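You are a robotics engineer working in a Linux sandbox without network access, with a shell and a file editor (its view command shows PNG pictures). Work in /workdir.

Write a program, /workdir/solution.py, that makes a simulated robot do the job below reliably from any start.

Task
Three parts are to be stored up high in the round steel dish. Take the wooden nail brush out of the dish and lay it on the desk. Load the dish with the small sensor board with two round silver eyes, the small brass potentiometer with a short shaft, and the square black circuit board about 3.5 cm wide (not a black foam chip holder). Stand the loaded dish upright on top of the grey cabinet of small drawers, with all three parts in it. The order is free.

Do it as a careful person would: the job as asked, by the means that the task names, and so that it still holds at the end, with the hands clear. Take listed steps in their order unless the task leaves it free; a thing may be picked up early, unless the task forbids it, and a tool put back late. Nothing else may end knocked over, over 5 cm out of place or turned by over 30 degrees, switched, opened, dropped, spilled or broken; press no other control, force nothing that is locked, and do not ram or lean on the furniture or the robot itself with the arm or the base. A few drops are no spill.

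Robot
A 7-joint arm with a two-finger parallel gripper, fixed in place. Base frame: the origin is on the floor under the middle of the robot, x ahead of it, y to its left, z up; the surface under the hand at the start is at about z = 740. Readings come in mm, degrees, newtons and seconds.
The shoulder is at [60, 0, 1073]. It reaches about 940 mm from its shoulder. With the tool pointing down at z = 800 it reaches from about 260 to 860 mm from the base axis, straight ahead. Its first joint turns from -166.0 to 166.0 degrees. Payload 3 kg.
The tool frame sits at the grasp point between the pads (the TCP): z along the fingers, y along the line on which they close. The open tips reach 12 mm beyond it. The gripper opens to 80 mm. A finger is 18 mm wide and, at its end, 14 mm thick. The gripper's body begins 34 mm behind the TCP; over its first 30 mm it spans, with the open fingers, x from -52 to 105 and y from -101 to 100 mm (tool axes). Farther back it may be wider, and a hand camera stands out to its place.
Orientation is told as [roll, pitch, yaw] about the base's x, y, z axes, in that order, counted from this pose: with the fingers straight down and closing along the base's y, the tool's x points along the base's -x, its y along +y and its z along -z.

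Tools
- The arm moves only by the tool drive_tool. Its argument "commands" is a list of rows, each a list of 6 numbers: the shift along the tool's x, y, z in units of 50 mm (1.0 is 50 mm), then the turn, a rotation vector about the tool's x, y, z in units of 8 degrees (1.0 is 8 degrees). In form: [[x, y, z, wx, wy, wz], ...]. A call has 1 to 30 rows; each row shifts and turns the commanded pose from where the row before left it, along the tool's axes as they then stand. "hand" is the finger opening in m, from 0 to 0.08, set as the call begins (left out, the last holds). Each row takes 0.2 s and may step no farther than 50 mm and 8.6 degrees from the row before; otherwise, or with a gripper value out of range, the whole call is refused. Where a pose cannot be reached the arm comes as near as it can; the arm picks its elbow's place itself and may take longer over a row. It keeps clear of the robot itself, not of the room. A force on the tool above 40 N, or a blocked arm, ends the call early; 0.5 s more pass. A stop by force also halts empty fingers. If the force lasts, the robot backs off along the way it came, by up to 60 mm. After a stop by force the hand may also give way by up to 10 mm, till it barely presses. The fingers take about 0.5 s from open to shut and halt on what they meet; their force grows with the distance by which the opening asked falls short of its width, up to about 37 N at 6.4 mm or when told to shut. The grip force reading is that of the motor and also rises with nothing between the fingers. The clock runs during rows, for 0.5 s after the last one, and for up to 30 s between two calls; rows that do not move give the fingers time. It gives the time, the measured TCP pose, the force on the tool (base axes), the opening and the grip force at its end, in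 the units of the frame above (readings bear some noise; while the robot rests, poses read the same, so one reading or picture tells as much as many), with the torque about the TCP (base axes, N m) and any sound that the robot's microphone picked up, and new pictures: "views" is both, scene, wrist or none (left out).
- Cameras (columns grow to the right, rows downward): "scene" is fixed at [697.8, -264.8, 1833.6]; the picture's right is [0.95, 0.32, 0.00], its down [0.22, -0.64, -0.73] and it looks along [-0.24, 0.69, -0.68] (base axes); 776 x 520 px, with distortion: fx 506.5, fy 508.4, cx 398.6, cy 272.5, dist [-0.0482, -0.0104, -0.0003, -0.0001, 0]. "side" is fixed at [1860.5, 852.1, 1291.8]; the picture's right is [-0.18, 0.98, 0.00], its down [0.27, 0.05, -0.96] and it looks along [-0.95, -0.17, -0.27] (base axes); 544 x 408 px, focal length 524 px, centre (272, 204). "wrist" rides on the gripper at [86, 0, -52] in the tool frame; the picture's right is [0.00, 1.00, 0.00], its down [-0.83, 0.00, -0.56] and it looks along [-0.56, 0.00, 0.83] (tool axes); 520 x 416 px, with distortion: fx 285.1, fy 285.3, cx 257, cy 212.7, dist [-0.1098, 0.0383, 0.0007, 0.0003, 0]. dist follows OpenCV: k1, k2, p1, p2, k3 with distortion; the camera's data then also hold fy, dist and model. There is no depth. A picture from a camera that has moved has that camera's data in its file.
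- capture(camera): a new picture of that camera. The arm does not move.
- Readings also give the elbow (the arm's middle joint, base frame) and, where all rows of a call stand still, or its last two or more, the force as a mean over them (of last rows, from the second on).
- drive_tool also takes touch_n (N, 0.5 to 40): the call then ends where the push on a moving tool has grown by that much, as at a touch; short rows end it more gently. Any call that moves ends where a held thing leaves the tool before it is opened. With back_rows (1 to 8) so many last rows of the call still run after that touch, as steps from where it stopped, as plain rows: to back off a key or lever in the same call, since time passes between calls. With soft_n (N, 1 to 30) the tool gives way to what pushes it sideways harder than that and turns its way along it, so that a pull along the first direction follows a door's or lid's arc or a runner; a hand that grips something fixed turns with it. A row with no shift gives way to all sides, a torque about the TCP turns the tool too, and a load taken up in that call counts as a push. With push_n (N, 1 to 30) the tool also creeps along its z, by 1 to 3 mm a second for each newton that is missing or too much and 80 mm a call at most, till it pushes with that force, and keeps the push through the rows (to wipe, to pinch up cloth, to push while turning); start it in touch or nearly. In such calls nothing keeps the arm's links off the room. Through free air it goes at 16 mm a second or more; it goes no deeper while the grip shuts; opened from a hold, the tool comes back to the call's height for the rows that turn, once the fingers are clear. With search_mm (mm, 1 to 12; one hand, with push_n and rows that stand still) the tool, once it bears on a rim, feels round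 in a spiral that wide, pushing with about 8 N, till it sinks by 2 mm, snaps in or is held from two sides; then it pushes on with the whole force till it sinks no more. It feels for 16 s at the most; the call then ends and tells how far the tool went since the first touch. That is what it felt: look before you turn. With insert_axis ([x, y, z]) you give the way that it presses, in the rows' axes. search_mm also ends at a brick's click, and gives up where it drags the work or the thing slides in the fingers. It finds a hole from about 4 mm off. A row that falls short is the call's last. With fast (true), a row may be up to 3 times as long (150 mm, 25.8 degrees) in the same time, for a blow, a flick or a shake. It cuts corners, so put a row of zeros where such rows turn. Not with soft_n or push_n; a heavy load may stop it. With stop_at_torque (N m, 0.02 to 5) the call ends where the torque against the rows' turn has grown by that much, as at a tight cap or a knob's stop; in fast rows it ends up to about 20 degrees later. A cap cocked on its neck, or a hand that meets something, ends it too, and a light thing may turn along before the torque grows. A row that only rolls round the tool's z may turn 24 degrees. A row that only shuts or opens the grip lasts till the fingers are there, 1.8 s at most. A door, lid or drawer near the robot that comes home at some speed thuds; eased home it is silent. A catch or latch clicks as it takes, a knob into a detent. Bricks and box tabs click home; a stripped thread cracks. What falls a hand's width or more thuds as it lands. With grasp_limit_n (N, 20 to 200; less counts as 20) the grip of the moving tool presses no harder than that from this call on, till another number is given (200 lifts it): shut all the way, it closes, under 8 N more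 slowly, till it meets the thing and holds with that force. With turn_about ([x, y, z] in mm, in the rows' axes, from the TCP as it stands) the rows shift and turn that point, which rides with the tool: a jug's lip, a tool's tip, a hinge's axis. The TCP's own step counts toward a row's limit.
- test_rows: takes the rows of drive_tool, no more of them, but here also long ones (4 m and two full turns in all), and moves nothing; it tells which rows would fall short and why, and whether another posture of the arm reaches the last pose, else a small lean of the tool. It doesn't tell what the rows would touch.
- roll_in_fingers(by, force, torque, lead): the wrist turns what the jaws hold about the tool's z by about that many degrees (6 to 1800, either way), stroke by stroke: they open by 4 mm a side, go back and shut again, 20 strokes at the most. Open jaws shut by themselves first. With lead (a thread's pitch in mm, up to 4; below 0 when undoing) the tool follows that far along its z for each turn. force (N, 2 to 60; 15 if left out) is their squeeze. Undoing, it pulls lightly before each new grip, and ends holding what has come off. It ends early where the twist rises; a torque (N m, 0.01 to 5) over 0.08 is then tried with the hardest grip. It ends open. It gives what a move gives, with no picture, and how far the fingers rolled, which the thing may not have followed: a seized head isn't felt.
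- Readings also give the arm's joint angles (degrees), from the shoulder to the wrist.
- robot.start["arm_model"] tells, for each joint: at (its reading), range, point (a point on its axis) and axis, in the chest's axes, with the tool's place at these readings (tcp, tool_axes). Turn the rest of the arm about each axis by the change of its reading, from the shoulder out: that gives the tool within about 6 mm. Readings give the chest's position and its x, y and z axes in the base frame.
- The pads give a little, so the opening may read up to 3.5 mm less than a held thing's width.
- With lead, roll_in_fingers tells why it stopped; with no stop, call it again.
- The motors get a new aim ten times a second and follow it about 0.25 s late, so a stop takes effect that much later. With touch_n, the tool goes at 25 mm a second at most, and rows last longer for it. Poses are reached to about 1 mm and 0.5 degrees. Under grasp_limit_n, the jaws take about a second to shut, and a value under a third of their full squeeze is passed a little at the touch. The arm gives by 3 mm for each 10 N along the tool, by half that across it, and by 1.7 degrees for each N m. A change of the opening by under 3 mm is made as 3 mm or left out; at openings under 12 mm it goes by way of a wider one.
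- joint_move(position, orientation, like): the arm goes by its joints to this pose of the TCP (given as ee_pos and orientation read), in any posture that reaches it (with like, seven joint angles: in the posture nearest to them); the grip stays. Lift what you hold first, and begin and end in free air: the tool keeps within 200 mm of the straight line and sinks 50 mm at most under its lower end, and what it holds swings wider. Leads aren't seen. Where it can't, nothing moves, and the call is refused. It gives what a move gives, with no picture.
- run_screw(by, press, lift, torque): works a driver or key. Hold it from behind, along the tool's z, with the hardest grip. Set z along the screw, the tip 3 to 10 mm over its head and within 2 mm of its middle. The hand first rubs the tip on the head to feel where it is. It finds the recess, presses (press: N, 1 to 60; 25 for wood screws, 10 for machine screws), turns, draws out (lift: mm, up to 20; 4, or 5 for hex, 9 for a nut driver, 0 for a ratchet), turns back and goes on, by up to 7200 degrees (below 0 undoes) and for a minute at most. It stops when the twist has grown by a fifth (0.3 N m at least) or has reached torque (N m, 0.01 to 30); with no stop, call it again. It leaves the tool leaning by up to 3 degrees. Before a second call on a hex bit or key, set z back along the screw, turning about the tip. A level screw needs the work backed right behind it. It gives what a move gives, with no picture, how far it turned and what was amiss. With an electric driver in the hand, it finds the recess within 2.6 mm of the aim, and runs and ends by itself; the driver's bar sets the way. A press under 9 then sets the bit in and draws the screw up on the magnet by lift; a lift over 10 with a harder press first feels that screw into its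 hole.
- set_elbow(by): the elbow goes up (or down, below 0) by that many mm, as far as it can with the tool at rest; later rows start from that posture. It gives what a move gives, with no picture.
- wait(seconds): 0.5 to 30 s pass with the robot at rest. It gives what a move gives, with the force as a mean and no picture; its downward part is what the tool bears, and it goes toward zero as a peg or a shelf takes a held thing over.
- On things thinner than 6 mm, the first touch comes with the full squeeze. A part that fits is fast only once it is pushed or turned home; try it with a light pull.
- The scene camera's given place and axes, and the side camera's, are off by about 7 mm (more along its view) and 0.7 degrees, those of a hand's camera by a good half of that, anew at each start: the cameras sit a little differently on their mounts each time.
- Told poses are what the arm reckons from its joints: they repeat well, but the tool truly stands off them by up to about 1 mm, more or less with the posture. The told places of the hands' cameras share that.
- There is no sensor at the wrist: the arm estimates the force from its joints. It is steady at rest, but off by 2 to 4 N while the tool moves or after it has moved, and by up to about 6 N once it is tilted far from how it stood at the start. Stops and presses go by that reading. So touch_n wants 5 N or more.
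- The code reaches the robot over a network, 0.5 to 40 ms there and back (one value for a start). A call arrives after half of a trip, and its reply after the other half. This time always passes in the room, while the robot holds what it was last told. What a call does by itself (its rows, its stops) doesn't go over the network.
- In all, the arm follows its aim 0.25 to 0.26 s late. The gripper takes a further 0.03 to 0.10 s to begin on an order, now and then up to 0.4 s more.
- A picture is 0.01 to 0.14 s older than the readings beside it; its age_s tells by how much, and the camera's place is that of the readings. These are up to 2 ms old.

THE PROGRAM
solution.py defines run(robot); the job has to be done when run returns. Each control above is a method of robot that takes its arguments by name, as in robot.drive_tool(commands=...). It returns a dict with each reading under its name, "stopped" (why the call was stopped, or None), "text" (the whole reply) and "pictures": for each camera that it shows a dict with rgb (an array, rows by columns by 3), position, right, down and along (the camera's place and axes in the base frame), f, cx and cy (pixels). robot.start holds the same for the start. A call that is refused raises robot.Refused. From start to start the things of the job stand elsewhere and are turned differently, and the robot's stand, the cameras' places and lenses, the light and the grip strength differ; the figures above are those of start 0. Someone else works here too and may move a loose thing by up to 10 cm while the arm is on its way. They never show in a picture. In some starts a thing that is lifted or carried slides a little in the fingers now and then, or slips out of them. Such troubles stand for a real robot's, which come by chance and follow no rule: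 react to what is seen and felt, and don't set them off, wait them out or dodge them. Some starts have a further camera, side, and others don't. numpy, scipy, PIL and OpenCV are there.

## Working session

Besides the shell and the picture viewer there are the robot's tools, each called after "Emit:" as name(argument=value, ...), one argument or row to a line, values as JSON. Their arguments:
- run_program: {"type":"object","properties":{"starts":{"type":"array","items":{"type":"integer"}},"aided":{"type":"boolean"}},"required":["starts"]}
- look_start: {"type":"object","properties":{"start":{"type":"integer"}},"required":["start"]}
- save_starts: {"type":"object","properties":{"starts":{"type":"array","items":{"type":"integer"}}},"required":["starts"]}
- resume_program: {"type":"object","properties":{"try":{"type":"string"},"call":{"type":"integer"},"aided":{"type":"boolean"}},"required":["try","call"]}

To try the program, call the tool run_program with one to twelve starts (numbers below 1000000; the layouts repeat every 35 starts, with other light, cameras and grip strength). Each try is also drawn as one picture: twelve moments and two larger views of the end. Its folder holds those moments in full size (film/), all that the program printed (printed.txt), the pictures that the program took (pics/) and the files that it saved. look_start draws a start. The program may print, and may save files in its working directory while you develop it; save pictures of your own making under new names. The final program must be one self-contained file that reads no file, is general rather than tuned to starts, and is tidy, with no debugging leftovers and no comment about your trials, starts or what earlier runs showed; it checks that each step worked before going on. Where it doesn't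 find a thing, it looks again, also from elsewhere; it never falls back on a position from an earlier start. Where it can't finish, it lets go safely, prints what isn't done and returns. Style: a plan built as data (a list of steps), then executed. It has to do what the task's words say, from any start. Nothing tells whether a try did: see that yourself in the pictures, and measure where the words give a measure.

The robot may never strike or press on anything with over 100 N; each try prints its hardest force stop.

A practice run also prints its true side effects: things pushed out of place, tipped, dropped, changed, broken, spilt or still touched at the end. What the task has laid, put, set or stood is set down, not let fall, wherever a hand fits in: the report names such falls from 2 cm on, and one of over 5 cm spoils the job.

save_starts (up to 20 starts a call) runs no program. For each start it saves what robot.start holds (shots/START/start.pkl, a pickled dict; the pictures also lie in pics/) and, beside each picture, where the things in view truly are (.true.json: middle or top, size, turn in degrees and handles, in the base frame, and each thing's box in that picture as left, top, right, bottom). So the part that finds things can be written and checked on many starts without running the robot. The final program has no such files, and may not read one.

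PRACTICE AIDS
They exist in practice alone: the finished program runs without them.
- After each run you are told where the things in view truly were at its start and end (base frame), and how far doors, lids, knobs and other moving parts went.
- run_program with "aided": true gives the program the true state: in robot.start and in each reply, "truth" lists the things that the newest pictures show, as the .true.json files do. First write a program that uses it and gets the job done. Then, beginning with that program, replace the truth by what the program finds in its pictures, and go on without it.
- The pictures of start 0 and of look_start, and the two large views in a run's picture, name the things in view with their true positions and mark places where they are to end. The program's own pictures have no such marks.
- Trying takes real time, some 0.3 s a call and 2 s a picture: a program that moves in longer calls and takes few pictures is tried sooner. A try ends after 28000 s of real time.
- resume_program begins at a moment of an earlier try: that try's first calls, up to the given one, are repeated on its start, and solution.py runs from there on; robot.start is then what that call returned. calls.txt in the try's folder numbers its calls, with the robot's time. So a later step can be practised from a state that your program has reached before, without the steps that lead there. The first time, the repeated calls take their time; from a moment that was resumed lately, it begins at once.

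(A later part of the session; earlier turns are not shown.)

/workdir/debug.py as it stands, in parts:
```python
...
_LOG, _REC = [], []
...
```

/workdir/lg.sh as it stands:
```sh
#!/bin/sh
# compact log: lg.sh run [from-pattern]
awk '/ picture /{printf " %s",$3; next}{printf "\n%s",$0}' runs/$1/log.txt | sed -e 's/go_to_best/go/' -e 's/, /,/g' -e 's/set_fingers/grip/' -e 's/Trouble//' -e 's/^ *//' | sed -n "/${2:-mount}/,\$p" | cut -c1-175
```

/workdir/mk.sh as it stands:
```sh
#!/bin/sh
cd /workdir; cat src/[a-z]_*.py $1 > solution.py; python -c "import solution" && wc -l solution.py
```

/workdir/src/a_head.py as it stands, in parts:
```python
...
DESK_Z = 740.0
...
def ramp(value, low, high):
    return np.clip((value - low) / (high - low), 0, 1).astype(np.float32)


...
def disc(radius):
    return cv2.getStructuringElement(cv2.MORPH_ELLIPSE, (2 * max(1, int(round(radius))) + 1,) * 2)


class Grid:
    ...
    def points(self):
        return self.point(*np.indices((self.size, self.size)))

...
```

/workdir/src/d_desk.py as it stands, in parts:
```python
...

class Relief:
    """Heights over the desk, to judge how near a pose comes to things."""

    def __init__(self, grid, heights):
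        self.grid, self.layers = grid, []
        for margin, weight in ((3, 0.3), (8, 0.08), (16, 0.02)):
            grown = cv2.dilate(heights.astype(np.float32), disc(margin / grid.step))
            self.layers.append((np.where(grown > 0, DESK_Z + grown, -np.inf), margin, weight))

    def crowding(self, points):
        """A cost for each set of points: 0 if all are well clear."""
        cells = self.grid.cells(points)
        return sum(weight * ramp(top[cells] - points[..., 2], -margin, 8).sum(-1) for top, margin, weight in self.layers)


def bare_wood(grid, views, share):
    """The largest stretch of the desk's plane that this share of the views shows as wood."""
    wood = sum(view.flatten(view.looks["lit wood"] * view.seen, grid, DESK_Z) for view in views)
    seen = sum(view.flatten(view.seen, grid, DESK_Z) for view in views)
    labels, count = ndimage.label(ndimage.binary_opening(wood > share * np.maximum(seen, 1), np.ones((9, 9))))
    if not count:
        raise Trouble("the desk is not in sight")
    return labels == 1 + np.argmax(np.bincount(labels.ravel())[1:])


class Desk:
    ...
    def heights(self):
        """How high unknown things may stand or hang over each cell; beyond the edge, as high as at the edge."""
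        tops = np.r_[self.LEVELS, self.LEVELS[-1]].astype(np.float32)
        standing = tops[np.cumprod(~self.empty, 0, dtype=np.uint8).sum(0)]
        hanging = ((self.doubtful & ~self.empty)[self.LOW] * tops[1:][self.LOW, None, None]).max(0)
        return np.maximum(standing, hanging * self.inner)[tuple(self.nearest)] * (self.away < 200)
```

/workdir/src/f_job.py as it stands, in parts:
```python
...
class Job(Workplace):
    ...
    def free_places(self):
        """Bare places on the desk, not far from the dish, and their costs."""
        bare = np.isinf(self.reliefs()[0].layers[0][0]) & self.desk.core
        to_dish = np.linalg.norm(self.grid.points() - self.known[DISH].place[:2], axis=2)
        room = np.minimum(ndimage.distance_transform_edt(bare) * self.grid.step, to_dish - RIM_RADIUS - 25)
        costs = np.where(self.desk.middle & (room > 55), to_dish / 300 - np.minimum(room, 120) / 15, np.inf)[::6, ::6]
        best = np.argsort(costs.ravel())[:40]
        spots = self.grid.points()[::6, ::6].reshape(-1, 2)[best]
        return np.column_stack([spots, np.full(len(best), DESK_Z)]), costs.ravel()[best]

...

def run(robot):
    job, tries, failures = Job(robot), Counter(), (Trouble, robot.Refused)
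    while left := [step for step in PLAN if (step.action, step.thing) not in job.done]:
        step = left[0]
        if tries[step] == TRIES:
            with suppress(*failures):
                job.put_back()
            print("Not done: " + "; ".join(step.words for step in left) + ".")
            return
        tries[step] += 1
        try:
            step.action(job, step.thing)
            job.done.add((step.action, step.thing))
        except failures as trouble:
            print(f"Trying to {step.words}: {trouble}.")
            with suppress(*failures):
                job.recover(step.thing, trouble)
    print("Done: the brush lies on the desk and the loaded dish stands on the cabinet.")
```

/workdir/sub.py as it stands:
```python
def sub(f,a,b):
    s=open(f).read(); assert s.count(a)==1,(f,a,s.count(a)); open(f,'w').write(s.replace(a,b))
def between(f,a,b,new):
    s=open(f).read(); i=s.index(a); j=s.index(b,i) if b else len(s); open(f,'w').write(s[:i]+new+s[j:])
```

Emit:
run_program(
  starts=[4,7,11,13,16,24,32],
)

```text
start 4: the program ran to its end; ended at 349 s after 206 calls; force stops 1, the hardest at 40 N; side effects: none; picture: runs/016_start4/film.png
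truly, at the start (base frame, mm): nail brush middle [340.0, -200.0, 771.0], turned -90.0 degrees; electronics desk top [450.0, -480.0, 740.0], turned -90.0 degrees; distance sensor middle [255.0, -520.0, 747.0], turned -116.0 degrees; parts dish top [340.0, -200.0, 754.0], turned -90.0 degrees; brass potentiometer middle [346.0, -405.0, 748.0], turned -52.0 degrees; stepper driver board middle [229.0, -633.0, 744.0], turned 40.0 degrees; steel parts dish middle [340.0, -200.0, 761.0], turned -90.0 degrees; small parts cabinet top top [835.0, 10.0, 1040.0], turned -90.0 degrees
truly, at the end (base frame, mm): nail brush middle [363.0, -609.0, 757.0], turned -90.0 degrees; electronics desk top [450.0, -480.0, 740.0], turned -90.0 degrees; distance sensor middle [841.0, 29.0, 1061.0], turned 128.0 degrees; parts dish top [825.0, 12.0, 1054.0], turned 134.0 degrees; brass potentiometer middle [845.0, -23.0, 1062.0], turned 36.0 degrees; stepper driver board middle [803.0, 8.0, 1058.0], turned -175.0 degrees; steel parts dish middle [825.0, 12.0, 1061.0], turned 134.0 degrees; small parts cabinet top top [835.0, 10.0, 1040.0], turned -90.0 degrees; driver chip middle [807.0, 14.0, 1061.0], turned -175.0 degrees; brass potentiometer shaft middle [851.0, -13.0, 1058.0], turned to -0.0 degrees (shut 0.0, open 300.0); top second small parts cabinet drawer middle [830.0, 58.0, 988.0], slid to 0.0 (shut 0.0, open 125.0); top third small parts cabinet drawer middle [830.0, -39.0, 988.0], slid to 0.0 (shut 0.0, open 125.0); top left small parts cabinet drawer middle [830.0, 155.0, 988.0], slid to 0.0 (shut 0.0, open 125.0); top right small parts cabinet drawer middle [830.0, -136.0, 988.0], slid to 0.0 (shut 0.0, open 125.0); second second small parts cabinet drawer middle [830.0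, 58.0, 915.0], slid to 0.0 (shut 0.0, open 125.0); second third small parts cabinet drawer middle [830.0, -39.0, 915.0], slid to 0.0 (shut 0.0, open 125.0)
truly, parts that move: top second small parts cabinet drawer slides from 0 (shut) to 125 (open) mm: 0 at the start, 0 to 0 on the way, 0 at the end; top left small parts cabinet drawer slides from 0 (shut) to 125 (open) mm: 0 at the start, 0 to 0 on the way, 0 at the end; top third small parts cabinet drawer slides from 0 (shut) to 125 (open) mm: 0 at the start, 0 to 0 on the way, 0 at the end; second second small parts cabinet drawer slides from 0 (shut) to 125 (open) mm: 0 at the start, 0 to 0 on the way, 0 at the end; second left small parts cabinet drawer slides from 0 (shut) to 125 (open) mm: 0 at the start, 0 to 0 on the way, 0 at the end; top right small parts cabinet drawer slides from 0 (shut) to 125 (open) mm: 0 at the start, 0 to 0 on the way, 0 at the end; second right small parts cabinet drawer slides from 0 (shut) to 125 (open) mm: 0 at the start, 0 to 0 on the way, 0 at the end; supply power key slides from 0 (shut) to 2 (open) mm: -0 at the start, -0 to -0 on the way, -0 at the end
Trying to put the sensor board in the dish: the fingers missed the sensor board.
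Done: the brush lies on the desk and the loaded dish stands on the cabinet.

start 7: the program ran to its end; ended at 289 s after 169 calls; force stops 0; side effects: none; picture: runs/016_start7/film.png
truly, at the start (base frame, mm): nail brush middle [340.0, -150.0, 771.0], turned -90.0 degrees; electronics desk top [450.0, -430.0, 740.0], turned -90.0 degrees; distance sensor middle [356.0, -376.0, 747.0], turned -93.0 degrees; parts dish top [340.0, -150.0, 754.0], turned -90.0 degrees; brass potentiometer middle [449.0, -196.0, 748.0], turned 2.0 degrees; stepper driver board middle [246.0, -381.0, 744.0], turned 51.0 degrees; steel parts dish middle [340.0, -150.0, 761.0], turned -90.0 degrees; small parts cabinet top top [835.0, 60.0, 1040.0], turned -90.0 degrees; trimmer middle [782.0, -17.0, 975.0], turned -93.0 degrees; top right small parts cabinet drawer middle [830.0, -86.0, 988.0], slid to 0.0 (shut 0.0, open 125.0)
truly, at the end (base frame, mm): nail brush middle [340.0, -536.0, 757.0], turned -90.0 degrees; electronics desk top [450.0, -430.0, 740.0], turned -90.0 degrees; distance sensor middle [844.0, 76.0, 1061.0], turned 129.0 degrees; parts dish top [832.0, 59.0, 1054.0], turned 114.0 degrees; brass potentiometer middle [836.0, 29.0, 1063.0], turned -156.0 degrees; stepper driver board middle [812.0, 56.0, 1058.0], turned -144.0 degrees; steel parts dish middle [832.0, 59.0, 1061.0], turned 114.0 degrees; small parts cabinet top top [835.0, 60.0, 1040.0], turned -90.0 degrees; driver chip middle [812.0, 63.0, 1061.0], turned -144.0 degrees; brass potentiometer shaft middle [829.0, 21.0, 1058.0], turned to 0.2 degrees (shut 0.0, open 300.0); top second small parts cabinet drawer middle [830.0, 108.0, 988.0], slid to 0.0 (shut 0.0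, open 125.0); top third small parts cabinet drawer middle [830.0, 11.0, 988.0], slid to 0.0 (shut 0.0, open 125.0); top left small parts cabinet drawer middle [830.0, 205.0, 988.0], slid to 0.0 (shut 0.0, open 125.0); top right small parts cabinet drawer middle [830.0, -86.0, 988.0], slid to 0.0 (shut 0.0, open 125.0); second second small parts cabinet drawer middle [830.0, 108.0, 915.0], slid to 0.0 (shut 0.0, open 125.0); second third small parts cabinet drawer middle [830.0, 11.0, 915.0], slid to 0.0 (shut 0.0, open 125.0)
truly, parts that move: top right small parts cabinet drawer slides from 0 (shut) to 125 (open) mm: 0 at the start, 0 to 0 on the way, 0 at the end; top second small parts cabinet drawer slides from 0 (shut) to 125 (open) mm: 0 at the start, 0 to 0 on the way, 0 at the end; top left small parts cabinet drawer slides from 0 (shut) to 125 (open) mm: 0 at the start, 0 to 0 on the way, 0 at the end; top third small parts cabinet drawer slides from 0 (shut) to 125 (open) mm: 0 at the start, 0 to 0 on the way, 0 at the end; second right small parts cabinet drawer slides from 0 (shut) to 125 (open) mm: 0 at the start, 0 to 0 on the way, 0 at the end; second third small parts cabinet drawer slides from 0 (shut) to 125 (open) mm: 0 at the start, 0 to 0 on the way, 0 at the end; fan rotor turns from 0 (shut) to 360 (open) degrees: 0 at the start, 0 to 0 on the way, 0 at the end; heat dial turns from 0 (shut) to 270 (open) degrees: 0 at the start, 0 to 0 on the way, 0 at the end
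Done: the brush lies on the desk and the loaded dish stands on the cabinet.

start 11: the program ran to its end; ended at 356 s after 227 calls; force stops 0; side effects: none; picture: runs/016_start11/film.png
truly, at the start (base frame, mm): nail brush middle [200.0, 390.0, 771.0], turned 0.0 degrees; electronics desk top [480.0, 500.0, 740.0], turned 0.0 degrees; distance sensor middle [594.0, 366.0, 747.0], turned 166.0 degrees; parts dish top [200.0, 390.0, 754.0], turned 0.0 degrees; brass potentiometer middle [604.0, 425.0, 748.0], turned -118.0 degrees; stepper driver board middle [560.0, 269.0, 744.0], turned -121.0 degrees; steel parts dish middle [200.0, 390.0, 761.0], turned 0.0 degrees; small parts cabinet top top [-10.0, 885.0, 1040.0], turned 0.0 degrees; trimmer middle [67.0, 832.0, 975.0], turned -3.0 degrees; top third small parts cabinet drawer middle [39.0, 880.0, 988.0], slid to 0.0 (shut 0.0, open 125.0); spare relay middle [-156.0, 831.0, 978.0], turned 7.0 degrees; top second small parts cabinet drawer middle [-58.0, 880.0, 988.0], slid to 0.0 (shut 0.0, open 125.0)
truly, at the end (base frame, mm): nail brush middle [436.0, 400.0, 757.0], turned 0.0 degrees; electronics desk top [480.0, 500.0, 740.0], turned 0.0 degrees; distance sensor middle [-12.0, 879.0, 1061.0], turned 113.0 degrees; parts dish top [-2.0, 884.0, 1054.0], turned -54.0 degrees; brass potentiometer middle [-15.0, 919.0, 1062.0], turned -154.0 degrees; stepper driver board middle [24.0, 890.0, 1058.0], turned -173.0 degrees; steel parts dish middle [-2.0, 884.0, 1061.0], turned -54.0 degrees; small parts cabinet top top [-10.0, 885.0, 1040.0], turned 0.0 degrees; driver chip middle [28.0, 896.0, 1061.0], turned -173.0 degrees; brass potentiometer shaft middle [-23.0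, 910.0, 1062.0], turned to 0.0 degrees (shut 0.0, open 300.0); top third small parts cabinet drawer middle [39.0, 880.0, 988.0], slid to 0.0 (shut 0.0, open 125.0); top second small parts cabinet drawer middle [-58.0, 880.0, 988.0], slid to 0.0 (shut 0.0, open 125.0); top right small parts cabinet drawer middle [136.0, 880.0, 988.0], slid to 0.0 (shut 0.0, open 125.0); spare relay middle [-156.0, 831.0, 978.0], turned 7.0 degrees; top left small parts cabinet drawer middle [-155.0, 880.0, 988.0], slid to 0.0 (shut 0.0, open 125.0); second third small parts cabinet drawer middle [39.0, 880.0, 915.0], slid to 0.0 (shut 0.0, open 125.0)
truly, parts that move: top third small parts cabinet drawer slides from 0 (shut) to 125 (open) mm: 0 at the start, 0 to 0 on the way, 0 at the end; top second small parts cabinet drawer slides from 0 (shut) to 125 (open) mm: 0 at the start, 0 to 0 on the way, 0 at the end; top left small parts cabinet drawer slides from 0 (shut) to 125 (open) mm: 0 at the start, 0 to 0 on the way, 0 at the end; second second small parts cabinet drawer slides from 0 (shut) to 125 (open) mm: 0 at the start, 0 to 0 on the way, 0 at the end; top right small parts cabinet drawer slides from 0 (shut) to 125 (open) mm: 0 at the start, 0 to 0 on the way, 0 at the end; second right small parts cabinet drawer slides from 0 (shut) to 125 (open) mm: 0 at the start, 0 to 0 on the way, 0 at the end; second third small parts cabinet drawer slides from 0 (shut) to 125 (open) mm: 0 at the start, 0 to 0 on the way, 0 at the end; third right small parts cabinet drawer slides from 0 (shut) to 125 (open) mm: 0 at the start, 0 to 0 on the way, 0 at the end
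Trying to put the sensor board in the dish: the fingers missed the sensor board.
Done: the brush lies on the desk and the loaded dish stands on the cabinet.

start 13: the program ran to its end; ended at 352 s after 229 calls; force stops 0; side effects: none; picture: runs/016_start13/film.png
truly, at the start (base frame, mm): nail brush middle [250.0, 390.0, 771.0], turned 0.0 degrees; electronics desk top [530.0, 500.0, 740.0], turned 0.0 degrees; distance sensor middle [515.0, 473.0, 747.0], turned 19.0 degrees; parts dish top [250.0, 390.0, 754.0], turned 0.0 degrees; brass potentiometer middle [292.0, 491.0, 748.0], turned 97.0 degrees; stepper driver board middle [512.0, 316.0, 744.0], turned -98.0 degrees; steel parts dish middle [250.0, 390.0, 761.0], turned 0.0 degrees; small parts cabinet top top [40.0, 885.0, 1040.0], turned 0.0 degrees
truly, at the end (base frame, mm): nail brush middle [627.0, 400.0, 757.0], turned 0.0 degrees; electronics desk top [530.0, 500.0, 740.0], turned 0.0 degrees; distance sensor middle [39.0, 867.0, 1061.0], turned -179.0 degrees; parts dish top [35.0, 880.0, 1054.0], turned 163.0 degrees; brass potentiometer middle [0.0, 881.0, 1062.0], turned -21.0 degrees; stepper driver board middle [32.0, 903.0, 1058.0], turned 88.0 degrees; steel parts dish middle [35.0, 880.0, 1061.0], turned 163.0 degrees; small parts cabinet top top [40.0, 885.0, 1040.0], turned 0.0 degrees; brass potentiometer shaft middle [11.0, 882.0, 1058.0], turned to -0.0 degrees (shut 0.0, open 300.0); driver chip middle [38.0, 898.0, 1061.0], turned 88.0 degrees; top second small parts cabinet drawer middle [-8.0, 880.0, 988.0], slid to 0.0 (shut 0.0, open 125.0); top third small parts cabinet drawer middle [89.0, 880.0, 988.0], slid to 0.0 (shut 0.0, open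 125.0); top left small parts cabinet drawer middle [-105.0, 880.0, 988.0], slid to 0.0 (shut 0.0, open 125.0); top right small parts cabinet drawer middle [186.0, 880.0, 988.0], slid to 0.0 (shut 0.0, open 125.0); second second small parts cabinet drawer middle [-8.0, 880.0, 915.0], slid to 0.0 (shut 0.0, open 125.0); second third small parts cabinet drawer middle [89.0, 880.0, 915.0], slid to 0.0 (shut 0.0, open 125.0)
truly, parts that move: top second small parts cabinet drawer slides from 0 (shut) to 125 (open) mm: 0 at the start, 0 to 0 on the way, 0 at the end; top left small parts cabinet drawer slides from 0 (shut) to 125 (open) mm: 0 at the start, 0 to 0 on the way, 0 at the end; top third small parts cabinet drawer slides from 0 (shut) to 125 (open) mm: 0 at the start, 0 to 0 on the way, 0 at the end; second second small parts cabinet drawer slides from 0 (shut) to 125 (open) mm: 0 at the start, 0 to 0 on the way, 0 at the end; second left small parts cabinet drawer slides from 0 (shut) to 125 (open) mm: 0 at the start, 0 to 0 on the way, 0 at the end; second third small parts cabinet drawer slides from 0 (shut) to 125 (open) mm: 0 at the start, 0 to 0 on the way, 0 at the end; top right small parts cabinet drawer slides from 0 (shut) to 125 (open) mm: 0 at the start, 0 to 0 on the way, 0 at the end; second right small parts cabinet drawer slides from 0 (shut) to 125 (open) mm: 0 at the start, 0 to 0 on the way, 0 at the end
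Trying to put the potentiometer in the dish: the hand met something over the potentiometer.
Trying to put the potentiometer in the dish: it did not come to rest where it should.
Done: the brush lies on the desk and the loaded dish stands on the cabinet.

start 16: the program ran to its end; ended at 354 s after 230 calls; force stops 0; side effects: none; picture: runs/016_start16/film.png
truly, at the start (base frame, mm): nail brush middle [200.0, 390.0, 771.0], turned 0.0 degrees; electronics desk top [480.0, 500.0, 740.0], turned 0.0 degrees; distance sensor middle [345.0, 478.0, 747.0], turned 50.0 degrees; parts dish top [200.0, 390.0, 754.0], turned 0.0 degrees; brass potentiometer middle [429.0, 479.0, 748.0], turned 0.0 degrees; stepper driver board middle [587.0, 414.0, 744.0], turned -19.0 degrees; steel parts dish middle [200.0, 390.0, 761.0], turned 0.0 degrees; small parts cabinet top top [-10.0, 885.0, 1040.0], turned 0.0 degrees
truly, at the end (base frame, mm): nail brush middle [720.0, 376.0, 757.0], turned 0.0 degrees; electronics desk top [480.0, 500.0, 740.0], turned 0.0 degrees; distance sensor middle [0.0, 898.0, 1061.0], turned -175.0 degrees; parts dish top [-14.0, 881.0, 1054.0], turned 134.0 degrees; brass potentiometer middle [-46.0, 900.0, 1062.0], turned -129.0 degrees; stepper driver board middle [-24.0, 864.0, 1058.0], turned 75.0 degrees; steel parts dish middle [-14.0, 881.0, 1061.0], turned 134.0 degrees; small parts cabinet top top [-10.0, 885.0, 1040.0], turned 0.0 degrees; driver chip middle [-19.0, 859.0, 1061.0], turned 75.0 degrees; brass potentiometer shaft middle [-50.0, 888.0, 1062.0], turned to 0.0 degrees (shut 0.0, open 300.0); top third small parts cabinet drawer middle [39.0, 880.0, 988.0], slid to 0.0 (shut 0.0, open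 125.0); top second small parts cabinet drawer middle [-58.0, 880.0, 988.0], slid to 0.0 (shut 0.0, open 125.0); top right small parts cabinet drawer middle [136.0, 880.0, 988.0], slid to 0.0 (shut 0.0, open 125.0); top left small parts cabinet drawer middle [-155.0, 880.0, 988.0], slid to 0.0 (shut 0.0, open 125.0); second third small parts cabinet drawer middle [39.0, 880.0, 915.0], slid to 0.0 (shut 0.0, open 125.0); second second small parts cabinet drawer middle [-58.0, 880.0, 915.0], slid to 0.0 (shut 0.0, open 125.0)
truly, parts that move: top second small parts cabinet drawer slides from 0 (shut) to 125 (open) mm: 0 at the start, 0 to 0 on the way, 0 at the end; top left small parts cabinet drawer slides from 0 (shut) to 125 (open) mm: 0 at the start, 0 to 0 on the way, 0 at the end; top third small parts cabinet drawer slides from 0 (shut) to 125 (open) mm: 0 at the start, 0 to 0 on the way, 0 at the end; second second small parts cabinet drawer slides from 0 (shut) to 125 (open) mm: 0 at the start, 0 to 0 on the way, 0 at the end; second left small parts cabinet drawer slides from 0 (shut) to 125 (open) mm: 0 at the start, 0 to 0 on the way, 0 at the end; second third small parts cabinet drawer slides from 0 (shut) to 125 (open) mm: 0 at the start, 0 to 0 on the way, 0 at the end; top right small parts cabinet drawer slides from 0 (shut) to 125 (open) mm: 0 at the start, 0 to 0 on the way, 0 at the end; third second small parts cabinet drawer slides from 0 (shut) to 125 (open) mm: 0 at the start, 0 to 0 on the way, 0 at the end
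Done: the brush lies on the desk and the loaded dish stands on the cabinet.

start 24: the program ran to its end; ended at 318 s after 188 calls; force stops 0; side effects: none; picture: runs/016_start24/film.png
truly, at the start (base frame, mm): nail brush middle [400.0, 390.0, 771.0], turned 0.0 degrees; electronics desk top [680.0, 500.0, 740.0], turned 0.0 degrees; distance sensor middle [622.0, 342.0, 747.0], turned 99.0 degrees; parts dish top [400.0, 390.0, 754.0], turned 0.0 degrees; brass potentiometer middle [445.0, 495.0, 748.0], turned 77.0 degrees; stepper driver board middle [550.0, 358.0, 744.0], turned -97.0 degrees; steel parts dish middle [400.0, 390.0, 761.0], turned 0.0 degrees; small parts cabinet top top [190.0, 885.0, 1040.0], turned 0.0 degrees
truly, at the end (base frame, mm): nail brush middle [751.0, 378.0, 757.0], turned 0.0 degrees; electronics desk top [680.0, 500.0, 740.0], turned 0.0 degrees; distance sensor middle [168.0, 874.0, 1061.0], turned -53.0 degrees; parts dish top [189.0, 877.0, 1054.0], turned -136.0 degrees; brass potentiometer middle [183.0, 913.0, 1062.0], turned -98.0 degrees; stepper driver board middle [213.0, 884.0, 1058.0], turned -152.0 degrees; steel parts dish middle [189.0, 877.0, 1061.0], turned -136.0 degrees; small parts cabinet top top [190.0, 885.0, 1040.0], turned 0.0 degrees; driver chip middle [215.0, 891.0, 1061.0], turned -152.0 degrees; brass potentiometer shaft middle [186.0, 902.0, 1058.0], turned to -0.0 degrees (shut 0.0, open 300.0); top second small parts cabinet drawer middle [142.0, 880.0, 988.0], slid to 0.0 (shut 0.0, open 125.0); top third small parts cabinet drawer middle [239.0, 880.0, 988.0], slid to 0.0 (shut 0.0, open 125.0); top left small parts cabinet drawer middle [45.0, 880.0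, 988.0], slid to 0.0 (shut 0.0, open 125.0); top right small parts cabinet drawer middle [336.0, 880.0, 988.0], slid to 0.0 (shut 0.0, open 125.0); second second small parts cabinet drawer middle [142.0, 880.0, 915.0], slid to 0.0 (shut 0.0, open 125.0); second third small parts cabinet drawer middle [239.0, 880.0, 915.0], slid to 0.0 (shut 0.0, open 125.0)
truly, parts that move: top second small parts cabinet drawer slides from 0 (shut) to 125 (open) mm: 0 at the start, 0 to 0 on the way, 0 at the end; top left small parts cabinet drawer slides from 0 (shut) to 125 (open) mm: 0 at the start, 0 to 0 on the way, 0 at the end; top third small parts cabinet drawer slides from 0 (shut) to 125 (open) mm: 0 at the start, 0 to 0 on the way, 0 at the end; second second small parts cabinet drawer slides from 0 (shut) to 125 (open) mm: 0 at the start, 0 to 0 on the way, 0 at the end; second left small parts cabinet drawer slides from 0 (shut) to 125 (open) mm: 0 at the start, 0 to 0 on the way, 0 at the end; second third small parts cabinet drawer slides from 0 (shut) to 125 (open) mm: 0 at the start, 0 to 0 on the way, 0 at the end; top right small parts cabinet drawer slides from 0 (shut) to 125 (open) mm: 0 at the start, 0 to 0 on the way, 0 at the end; brass potentiometer shaft turns from 0 (shut) to 300 (open) degrees: 0 at the start, 0 to 0 on the way, -0 at the end
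Trying to put the potentiometer in the dish: the hand met something over the potentiometer.
Done: the brush lies on the desk and the loaded dish stands on the cabinet.

start 32: the program ran to its end; ended at 389 s after 229 calls; force stops 0; side effects: none; picture: runs/016_start32/film.png
truly, at the start (base frame, mm): nail brush middle [810.0, -300.0, 771.0], turned 90.0 degrees; electronics desk top [700.0, -20.0, 740.0], turned 90.0 degrees; distance sensor middle [673.0, -228.0, 747.0], turned 62.0 degrees; parts dish top [810.0, -300.0, 754.0], turned 90.0 degrees; brass potentiometer middle [820.0, -34.0, 748.0], turned -105.0 degrees; stepper driver board middle [763.0, -162.0, 744.0], turned -83.0 degrees; steel parts dish middle [810.0, -300.0, 761.0], turned 90.0 degrees; small parts cabinet top top [315.0, -510.0, 1040.0], turned 90.0 degrees; top right small parts cabinet drawer middle [320.0, -364.0, 988.0], slid to 0.0 (shut 0.0, open 125.0); top third small parts cabinet drawer middle [320.0, -461.0, 988.0], slid to 0.0 (shut 0.0, open 125.0); second right small parts cabinet drawer middle [320.0, -364.0, 915.0], slid to 0.0 (shut 0.0, open 125.0); choke coil middle [366.0, -336.0, 907.0], turned 86.0 degrees; top second small parts cabinet drawer middle [320.0, -558.0, 988.0], slid to 0.0 (shut 0.0, open 125.0); second third small parts cabinet drawer middle [320.0, -461.0, 915.0], slid to 0.0 (shut 0.0, open 125.0); film capacitor middle [364.0, -434.0, 903.0], turned 90.0 degrees; third right small parts cabinet drawer middle [320.0, -364.0, 842.0], slid to 0.0 (shut 0.0, open 125.0)
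truly, at the end (base frame, mm): nail brush middle [797.0, 84.0, 757.0], turned 99.0 degrees; electronics desk top [700.0, -20.0, 740.0], turned 90.0 degrees; distance sensor middle [309.0, -520.0, 1061.0], turned 124.0 degrees; parts dish top [317.0, -509.0, 1054.0], turned 131.0 degrees; brass potentiometer middle [303.0, -469.0, 1062.0], turned -144.0 degrees; stepper driver board middle [344.0, -499.0, 1058.0], turned 18.0 degrees; steel parts dish middle [317.0, -509.0, 1061.0], turned 131.0 degrees; small parts cabinet top top [315.0, -510.0, 1040.0], turned 90.0 degrees; brass potentiometer shaft middle [297.0, -479.0, 1062.0], turned to 0.0 degrees (shut 0.0, open 300.0); driver chip middle [342.0, -507.0, 1061.0], turned 18.0 degrees; top third small parts cabinet drawer middle [320.0, -461.0, 988.0], slid to 0.0 (shut 0.0, open 125.0); top right small parts cabinet drawer middle [320.0, -364.0, 988.0], slid to 0.0 (shut 0.0, open 125.0); top second small parts cabinet drawer middle [320.0, -558.0, 988.0], slid to 0.0 (shut 0.0, open 125.0); spare relay middle [369.0, -627.0, 978.0], turned 84.0 degrees; top left small parts cabinet drawer middle [320.0, -655.0, 988.0], slid to 0.0 (shut 0.0, open 125.0); second third small parts cabinet drawer middle [320.0, -461.0, 915.0], slid to 0.0 (shut 0.0, open 125.0)
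truly, parts that move: top right small parts cabinet drawer slides from 0 (shut) to 125 (open) mm: 0 at the start, 0 to 0 on the way, 0 at the end; top third small parts cabinet drawer slides from 0 (shut) to 125 (open) mm: 0 at the start, 0 to 0 on the way, 0 at the end; second right small parts cabinet drawer slides from 0 (shut) to 125 (open) mm: 0 at the start, 0 to 0 on the way, 0 at the end; top second small parts cabinet drawer slides from 0 (shut) to 125 (open) mm: 0 at the start, 0 to 0 on the way, 0 at the end; second third small parts cabinet drawer slides from 0 (shut) to 125 (open) mm: 0 at the start, 0 to 0 on the way, 0 at the end; third right small parts cabinet drawer slides from 0 (shut) to 125 (open) mm: 0 at the start, 0 to 0 on the way, 0 at the end; meter dial turns from 0 (shut) to 270 (open) degrees: 0 at the start, 0 to 0 on the way, 0 at the end; test key slides from 0 (shut) to 2 (open) mm: -0 at the start, -0 to -0 on the way, -0 at the end
Trying to lay the nail brush on the desk: it slipped out of the fingers.
Done: the brush lies on the desk and the loaded dish stands on the cabinet.
```

```bash
cd /workdir && cat > ex.sh <<'E'
#!/bin/sh
# ex.sh run from-pattern n : log excerpt without joint angles
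./lg.sh "$1" "$2" | head -${3:-12} | sed -e 's/ q \[[^]]*\]//'
E
chmod +x ex.sh; ./ex.sh 016_start4 'spot sensor' 16; grep -n "force" runs/016_start4/calls.txt | head -3; echo ==; ./ex.sh 016_start11 'spot sensor' 16; echo ==; ./ex.sh 016_start13 'spot pot' 27; echo ==; ./ex.sh 016_start24 'spot pot' 13
```

```text
119.7 spot sensor board ([259,-519,740],154,0.89)
124.0 go [260,-519,812,0,0,-26] cost 0.0
125.1 grip 61 -> 60.6 #17
125.1 confirm sensor board [0.0,-1.3,0.0] ([259,-520,740],154,0.71)
131.6 feel False at [259.0,-520.0,753.1] aim [259.2,-520.1,753.5] F [-1.3,-1.5,1.2] w 60.6
133.1 grip 0 -> 0.0
134.6 grip 61 -> 60.8
140.5 go [403,-214,978,0,24,-17] cost 0.3 #18
140.5 spot dish ([336,-195,740],-1,0.82)
140.5 contents 0 new 0
144.9 go [321,-537,879,0,24,-15] cost 0.2 #19
144.9 spot sensor board ([321,-563,740],154,0.79)
147.2 go [385,-575,881,0,24,-11] cost 0.2 #20
147.2 spot sensor board ([320,-562,740],154,0.89)
150.4 go [320,-563,812,0,0,-26] cost 0.0
151.6 grip 61 -> 60.8 #21
==
123.4 spot sensor board ([592,363,740],75,0.89)
128.4 go [592,363,812,0,0,75] cost 0.4
129.5 grip 61 -> 60.6 #17
129.5 confirm sensor board [1.3,-0.7,0.0] ([593,363,740],77,0.87)
135.9 feel False at [593.3,362.8,752.9] aim [593.2,362.6,753.5] F [0.7,-0.2,1.3] w 60.6
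137.6 grip 0 -> 0.0
139.1 grip 61 -> 60.8
145.1 go [220,455,978,0,24,70] cost 0.3 #18
145.1 spot dish ([199,391,740],0,0.81)
145.1 contents 0 new 0
149.8 go [616,424,881,0,24,70] cost 0.2 #19
149.8 spot sensor board ([653,311,740],75,0.82)
152.1 go [663,374,881,0,24,82] cost 0.3 #20
152.1 spot sensor board ([652,312,740],75,0.88)
156.0 go [652,312,812,0,0,76] cost 0.0
157.1 grip 61 -> 60.8 #21
==
216.4 spot potentiometer ([286,493,740],7,0.72)
223.4 go [292,493,812,0,0,7] cost 2.9
224.5 grip 37 -> 36.9 #27
224.5 confirm potentiometer [0.0,1.4,0.0] ([286,494,740],9,0.73)
230.8 feel True at [292.2,495.5,760.9] aim [291.8,495.1,754.0] F [-0.7,-1.5,-0.1] w 36.9
235.2 go [350,508,917,0,24,12] cost 1.5 #28
235.2 spot potentiometer ([286,495,740],7,0.76)
241.4 go [286,496,812,0,0,97] cost 3.3
242.7 grip 51 -> 50.8 #29
242.7 confirm potentiometer [0.6,-2.6,0.0] ([286,493,740],7,0.77)
249.3 feel False at [286.4,492.3,752.9] aim [286.5,492.8,754.0] F [0.3,-1.6,0.6] w 50.8
250.6 grip 0 -> 25.1
252.1 route_to via [[286,493,832],[281,391,832]]
263.8 go [280,391,832,0,-10,177] cost 7.3 #30
263.8 confirm dish [6.0,-2.0,0.0] ([252,389,740],-18,0.54)
267.4 feel True at [286.8,389.2,818.8] aim [286.6,388.9,754.7] F [1.3,-2.1,1.1] w 25.1
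273.4 go [192,419,979,0,24,154] cost 0.5 #31
273.4 spot dish ([247,390,740],-1,0.81)
281.0 go [281,390,832,0,-10,177] cost 6.9 #32
281.0 confirm dish [5.0,-1.0,0.0] ([252,389,740],-19,0.55)
288.8 feel True at [286.0,388.5,767.8] aim [286.6,388.8,754.7] F [-0.3,-1.3,-0.6] w 25.1
289.9 grip 35 -> 35.0
295.1 go [211,395,1052,0,18,172] cost 1.6 #33
295.1 spot dish ([248,388,740],1,0.83)
295.1 contents 4212 new 736
299.0 go [188,417,979,0,24,154] cost 0.7 #34
299.0 spot dish ([247,389,740],0,0.81)
==
199.0 spot potentiometer ([442,499,740],348,0.8)
207.8 go [442,499,812,0,0,-12] cost 2.4
209.0 grip 37 -> 36.7 #25
209.0 confirm potentiometer [-0.6,-0.6,0.0] ([442,498,740],348,0.78)
215.5 feel True at [441.8,499.4,759.6] aim [441.5,498.1,754.0] F [0.0,1.7,1.6] w 36.7
218.5 go [505,476,916,0,24,-20] cost 1.9 #26
218.5 spot potentiometer ([440,499,740],346,0.76)
226.2 go [439,500,812,0,0,76] cost 4.1
227.5 grip 51 -> 50.8 #27
227.5 confirm potentiometer [2.0,0.0,0.0] ([442,499,740],348,0.78)
234.1 feel False at [442.0,498.5,753.5] aim [441.5,498.7,754.0] F [0.5,1.7,-0.9] w 50.8
235.4 grip 0 -> 24.8
236.9 route_to via [[425,477,833],[374,366,833]]
```

```bash
cd /workdir && ls runs/016_start4; sed -n '20,22p' runs/016_start4/calls.txt | cut -c1-200; ./lg.sh 016_start4 | grep -E "feel|grip 0|RAISED" | cut -c1-120
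```

```text
calls.txt
data.pkl
film
film.png
log.txt
pics
printed.txt
solution.py
20 26.3 s drive_tool
21 27.1 s set_elbow
22 27.1 s capture
92.7 feel False at [341.2,-199.9,778.7] aim [341.2,-200.1,779.4] F [-3.0,0.0,-0.5] w 58.0
94.1 grip 0 -> 35.6
112.7 feel True at [363.8,-608.8,764.9] aim [363.6,-609.3,752.6] F [-2.4,0.5,0.8] w 35.6
131.6 feel False at [259.0,-520.0,753.1] aim [259.2,-520.1,753.5] F [-1.3,-1.5,1.2] w 60.6
133.1 grip 0 -> 0.0
158.1 feel False at [323.3,-564.1,753.0] aim [322.6,-564.1,753.5] F [-1.6,-0.1,1.2] w 60.8
159.4 grip 0 -> 43.9
175.9 feel True at [320.0,-201.7,768.2] aim [320.8,-202.3,754.7] F [-0.4,0.1,0.9] w 43.9
221.6 feel True at [229.1,-632.8,752.9] aim [228.6,-632.8,750.0] F [-1.5,0.2,0.0] w 49.8
222.9 grip 0 -> 32.9
240.3 feel True at [360.4,-213.4,768.9] aim [360.4,-213.9,754.7] F [-0.4,-0.7,0.8] w 32.9
265.2 feel False at [350.3,-404.3,753.3] aim [350.7,-404.1,754.0] F [-0.9,-0.7,0.7] w 37.0
266.5 grip 0 -> 21.1
287.8 feel True at [350.4,-167.2,768.3] aim [350.7,-168.0,755.2] F [-1.3,1.8,-1.3] w 21.1
313.6 feel False at [401.8,-163.6,776.0] aim [401.8,-164.0,774.5] F [-1.1,0.3,1.0] w 26.2
315.0 grip 0 -> 2.6
334.8 feel True at [804.6,-54.8,1076.7] aim [804.4,-55.4,1062.5] F [-1.1,1.1,-0.8] w 2.6
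```

```bash
cd /workdir && python - <<'E'
from sub import *
between('src/d_desk.py','class Relief','def bare_wood','''class Relief:
    """Heights over the desk, to judge how near a pose comes to things."""

    MARGINS = (3, 8, 16)
    WEIGHTS = (0.3, 0.08, 0.02)

    def __init__(self, grid, heights):
        grown = [cv2.dilate(heights.astype(np.float32), disc(margin / grid.step)) for margin in self.MARGINS]
        self.grid, self.tops = grid, [np.where(layer > 0, DESK_Z + layer, -np.inf) for layer in grown]

    def crowding(self, points):
        """A cost for each set of points: 0 if all are well clear, high if any is inside something."""
        cells = self.grid.cells(points)
        depths = [top[cells] - points[..., 2] for top in self.tops]
        nearness = sum(weight * ramp(depth, -margin, 8).sum(-1)
                       for depth, margin, weight in zip(depths, self.MARGINS, self.WEIGHTS))
        return nearness + 3 * ramp(depths[0], 0, 8).max(-1)


''')
sub('src/f_job.py','.layers[0][0]','.tops[0]')
sub('debug.py','.layers[0][0]','.tops[0]')
sub('debug.py',"def run(robot):\n","""class _Spy:
    def __init__(self, robot): self._r = robot
    def __getattr__(self, name):
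        f = getattr(self._r, name)
        if name not in ('drive_tool', 'set_elbow', 'joint_move'): return f
        def g(**k):
            o = f(**k)
            if o['stopped'] and not ('touch_n' in k and 'touch' in o['stopped']) or 'thud' in o['text'] or 'sound' in o['text']:
                _LOG.append('%6.1f STOP %s %s | %s' % (o['t'], name, {a: b for a, b in k.items() if a != 'commands'}, (o['stopped'] or '')[:90] + ' | ' + ' '.join(l for l in o['text'].splitlines() if 'thud' in l or 'sound' in l)[:90]))
            return o
        return g
def run(robot):
    robot = _Spy(robot)
""")
E
./mk.sh debug.py
```

```text
1155 solution.py
```

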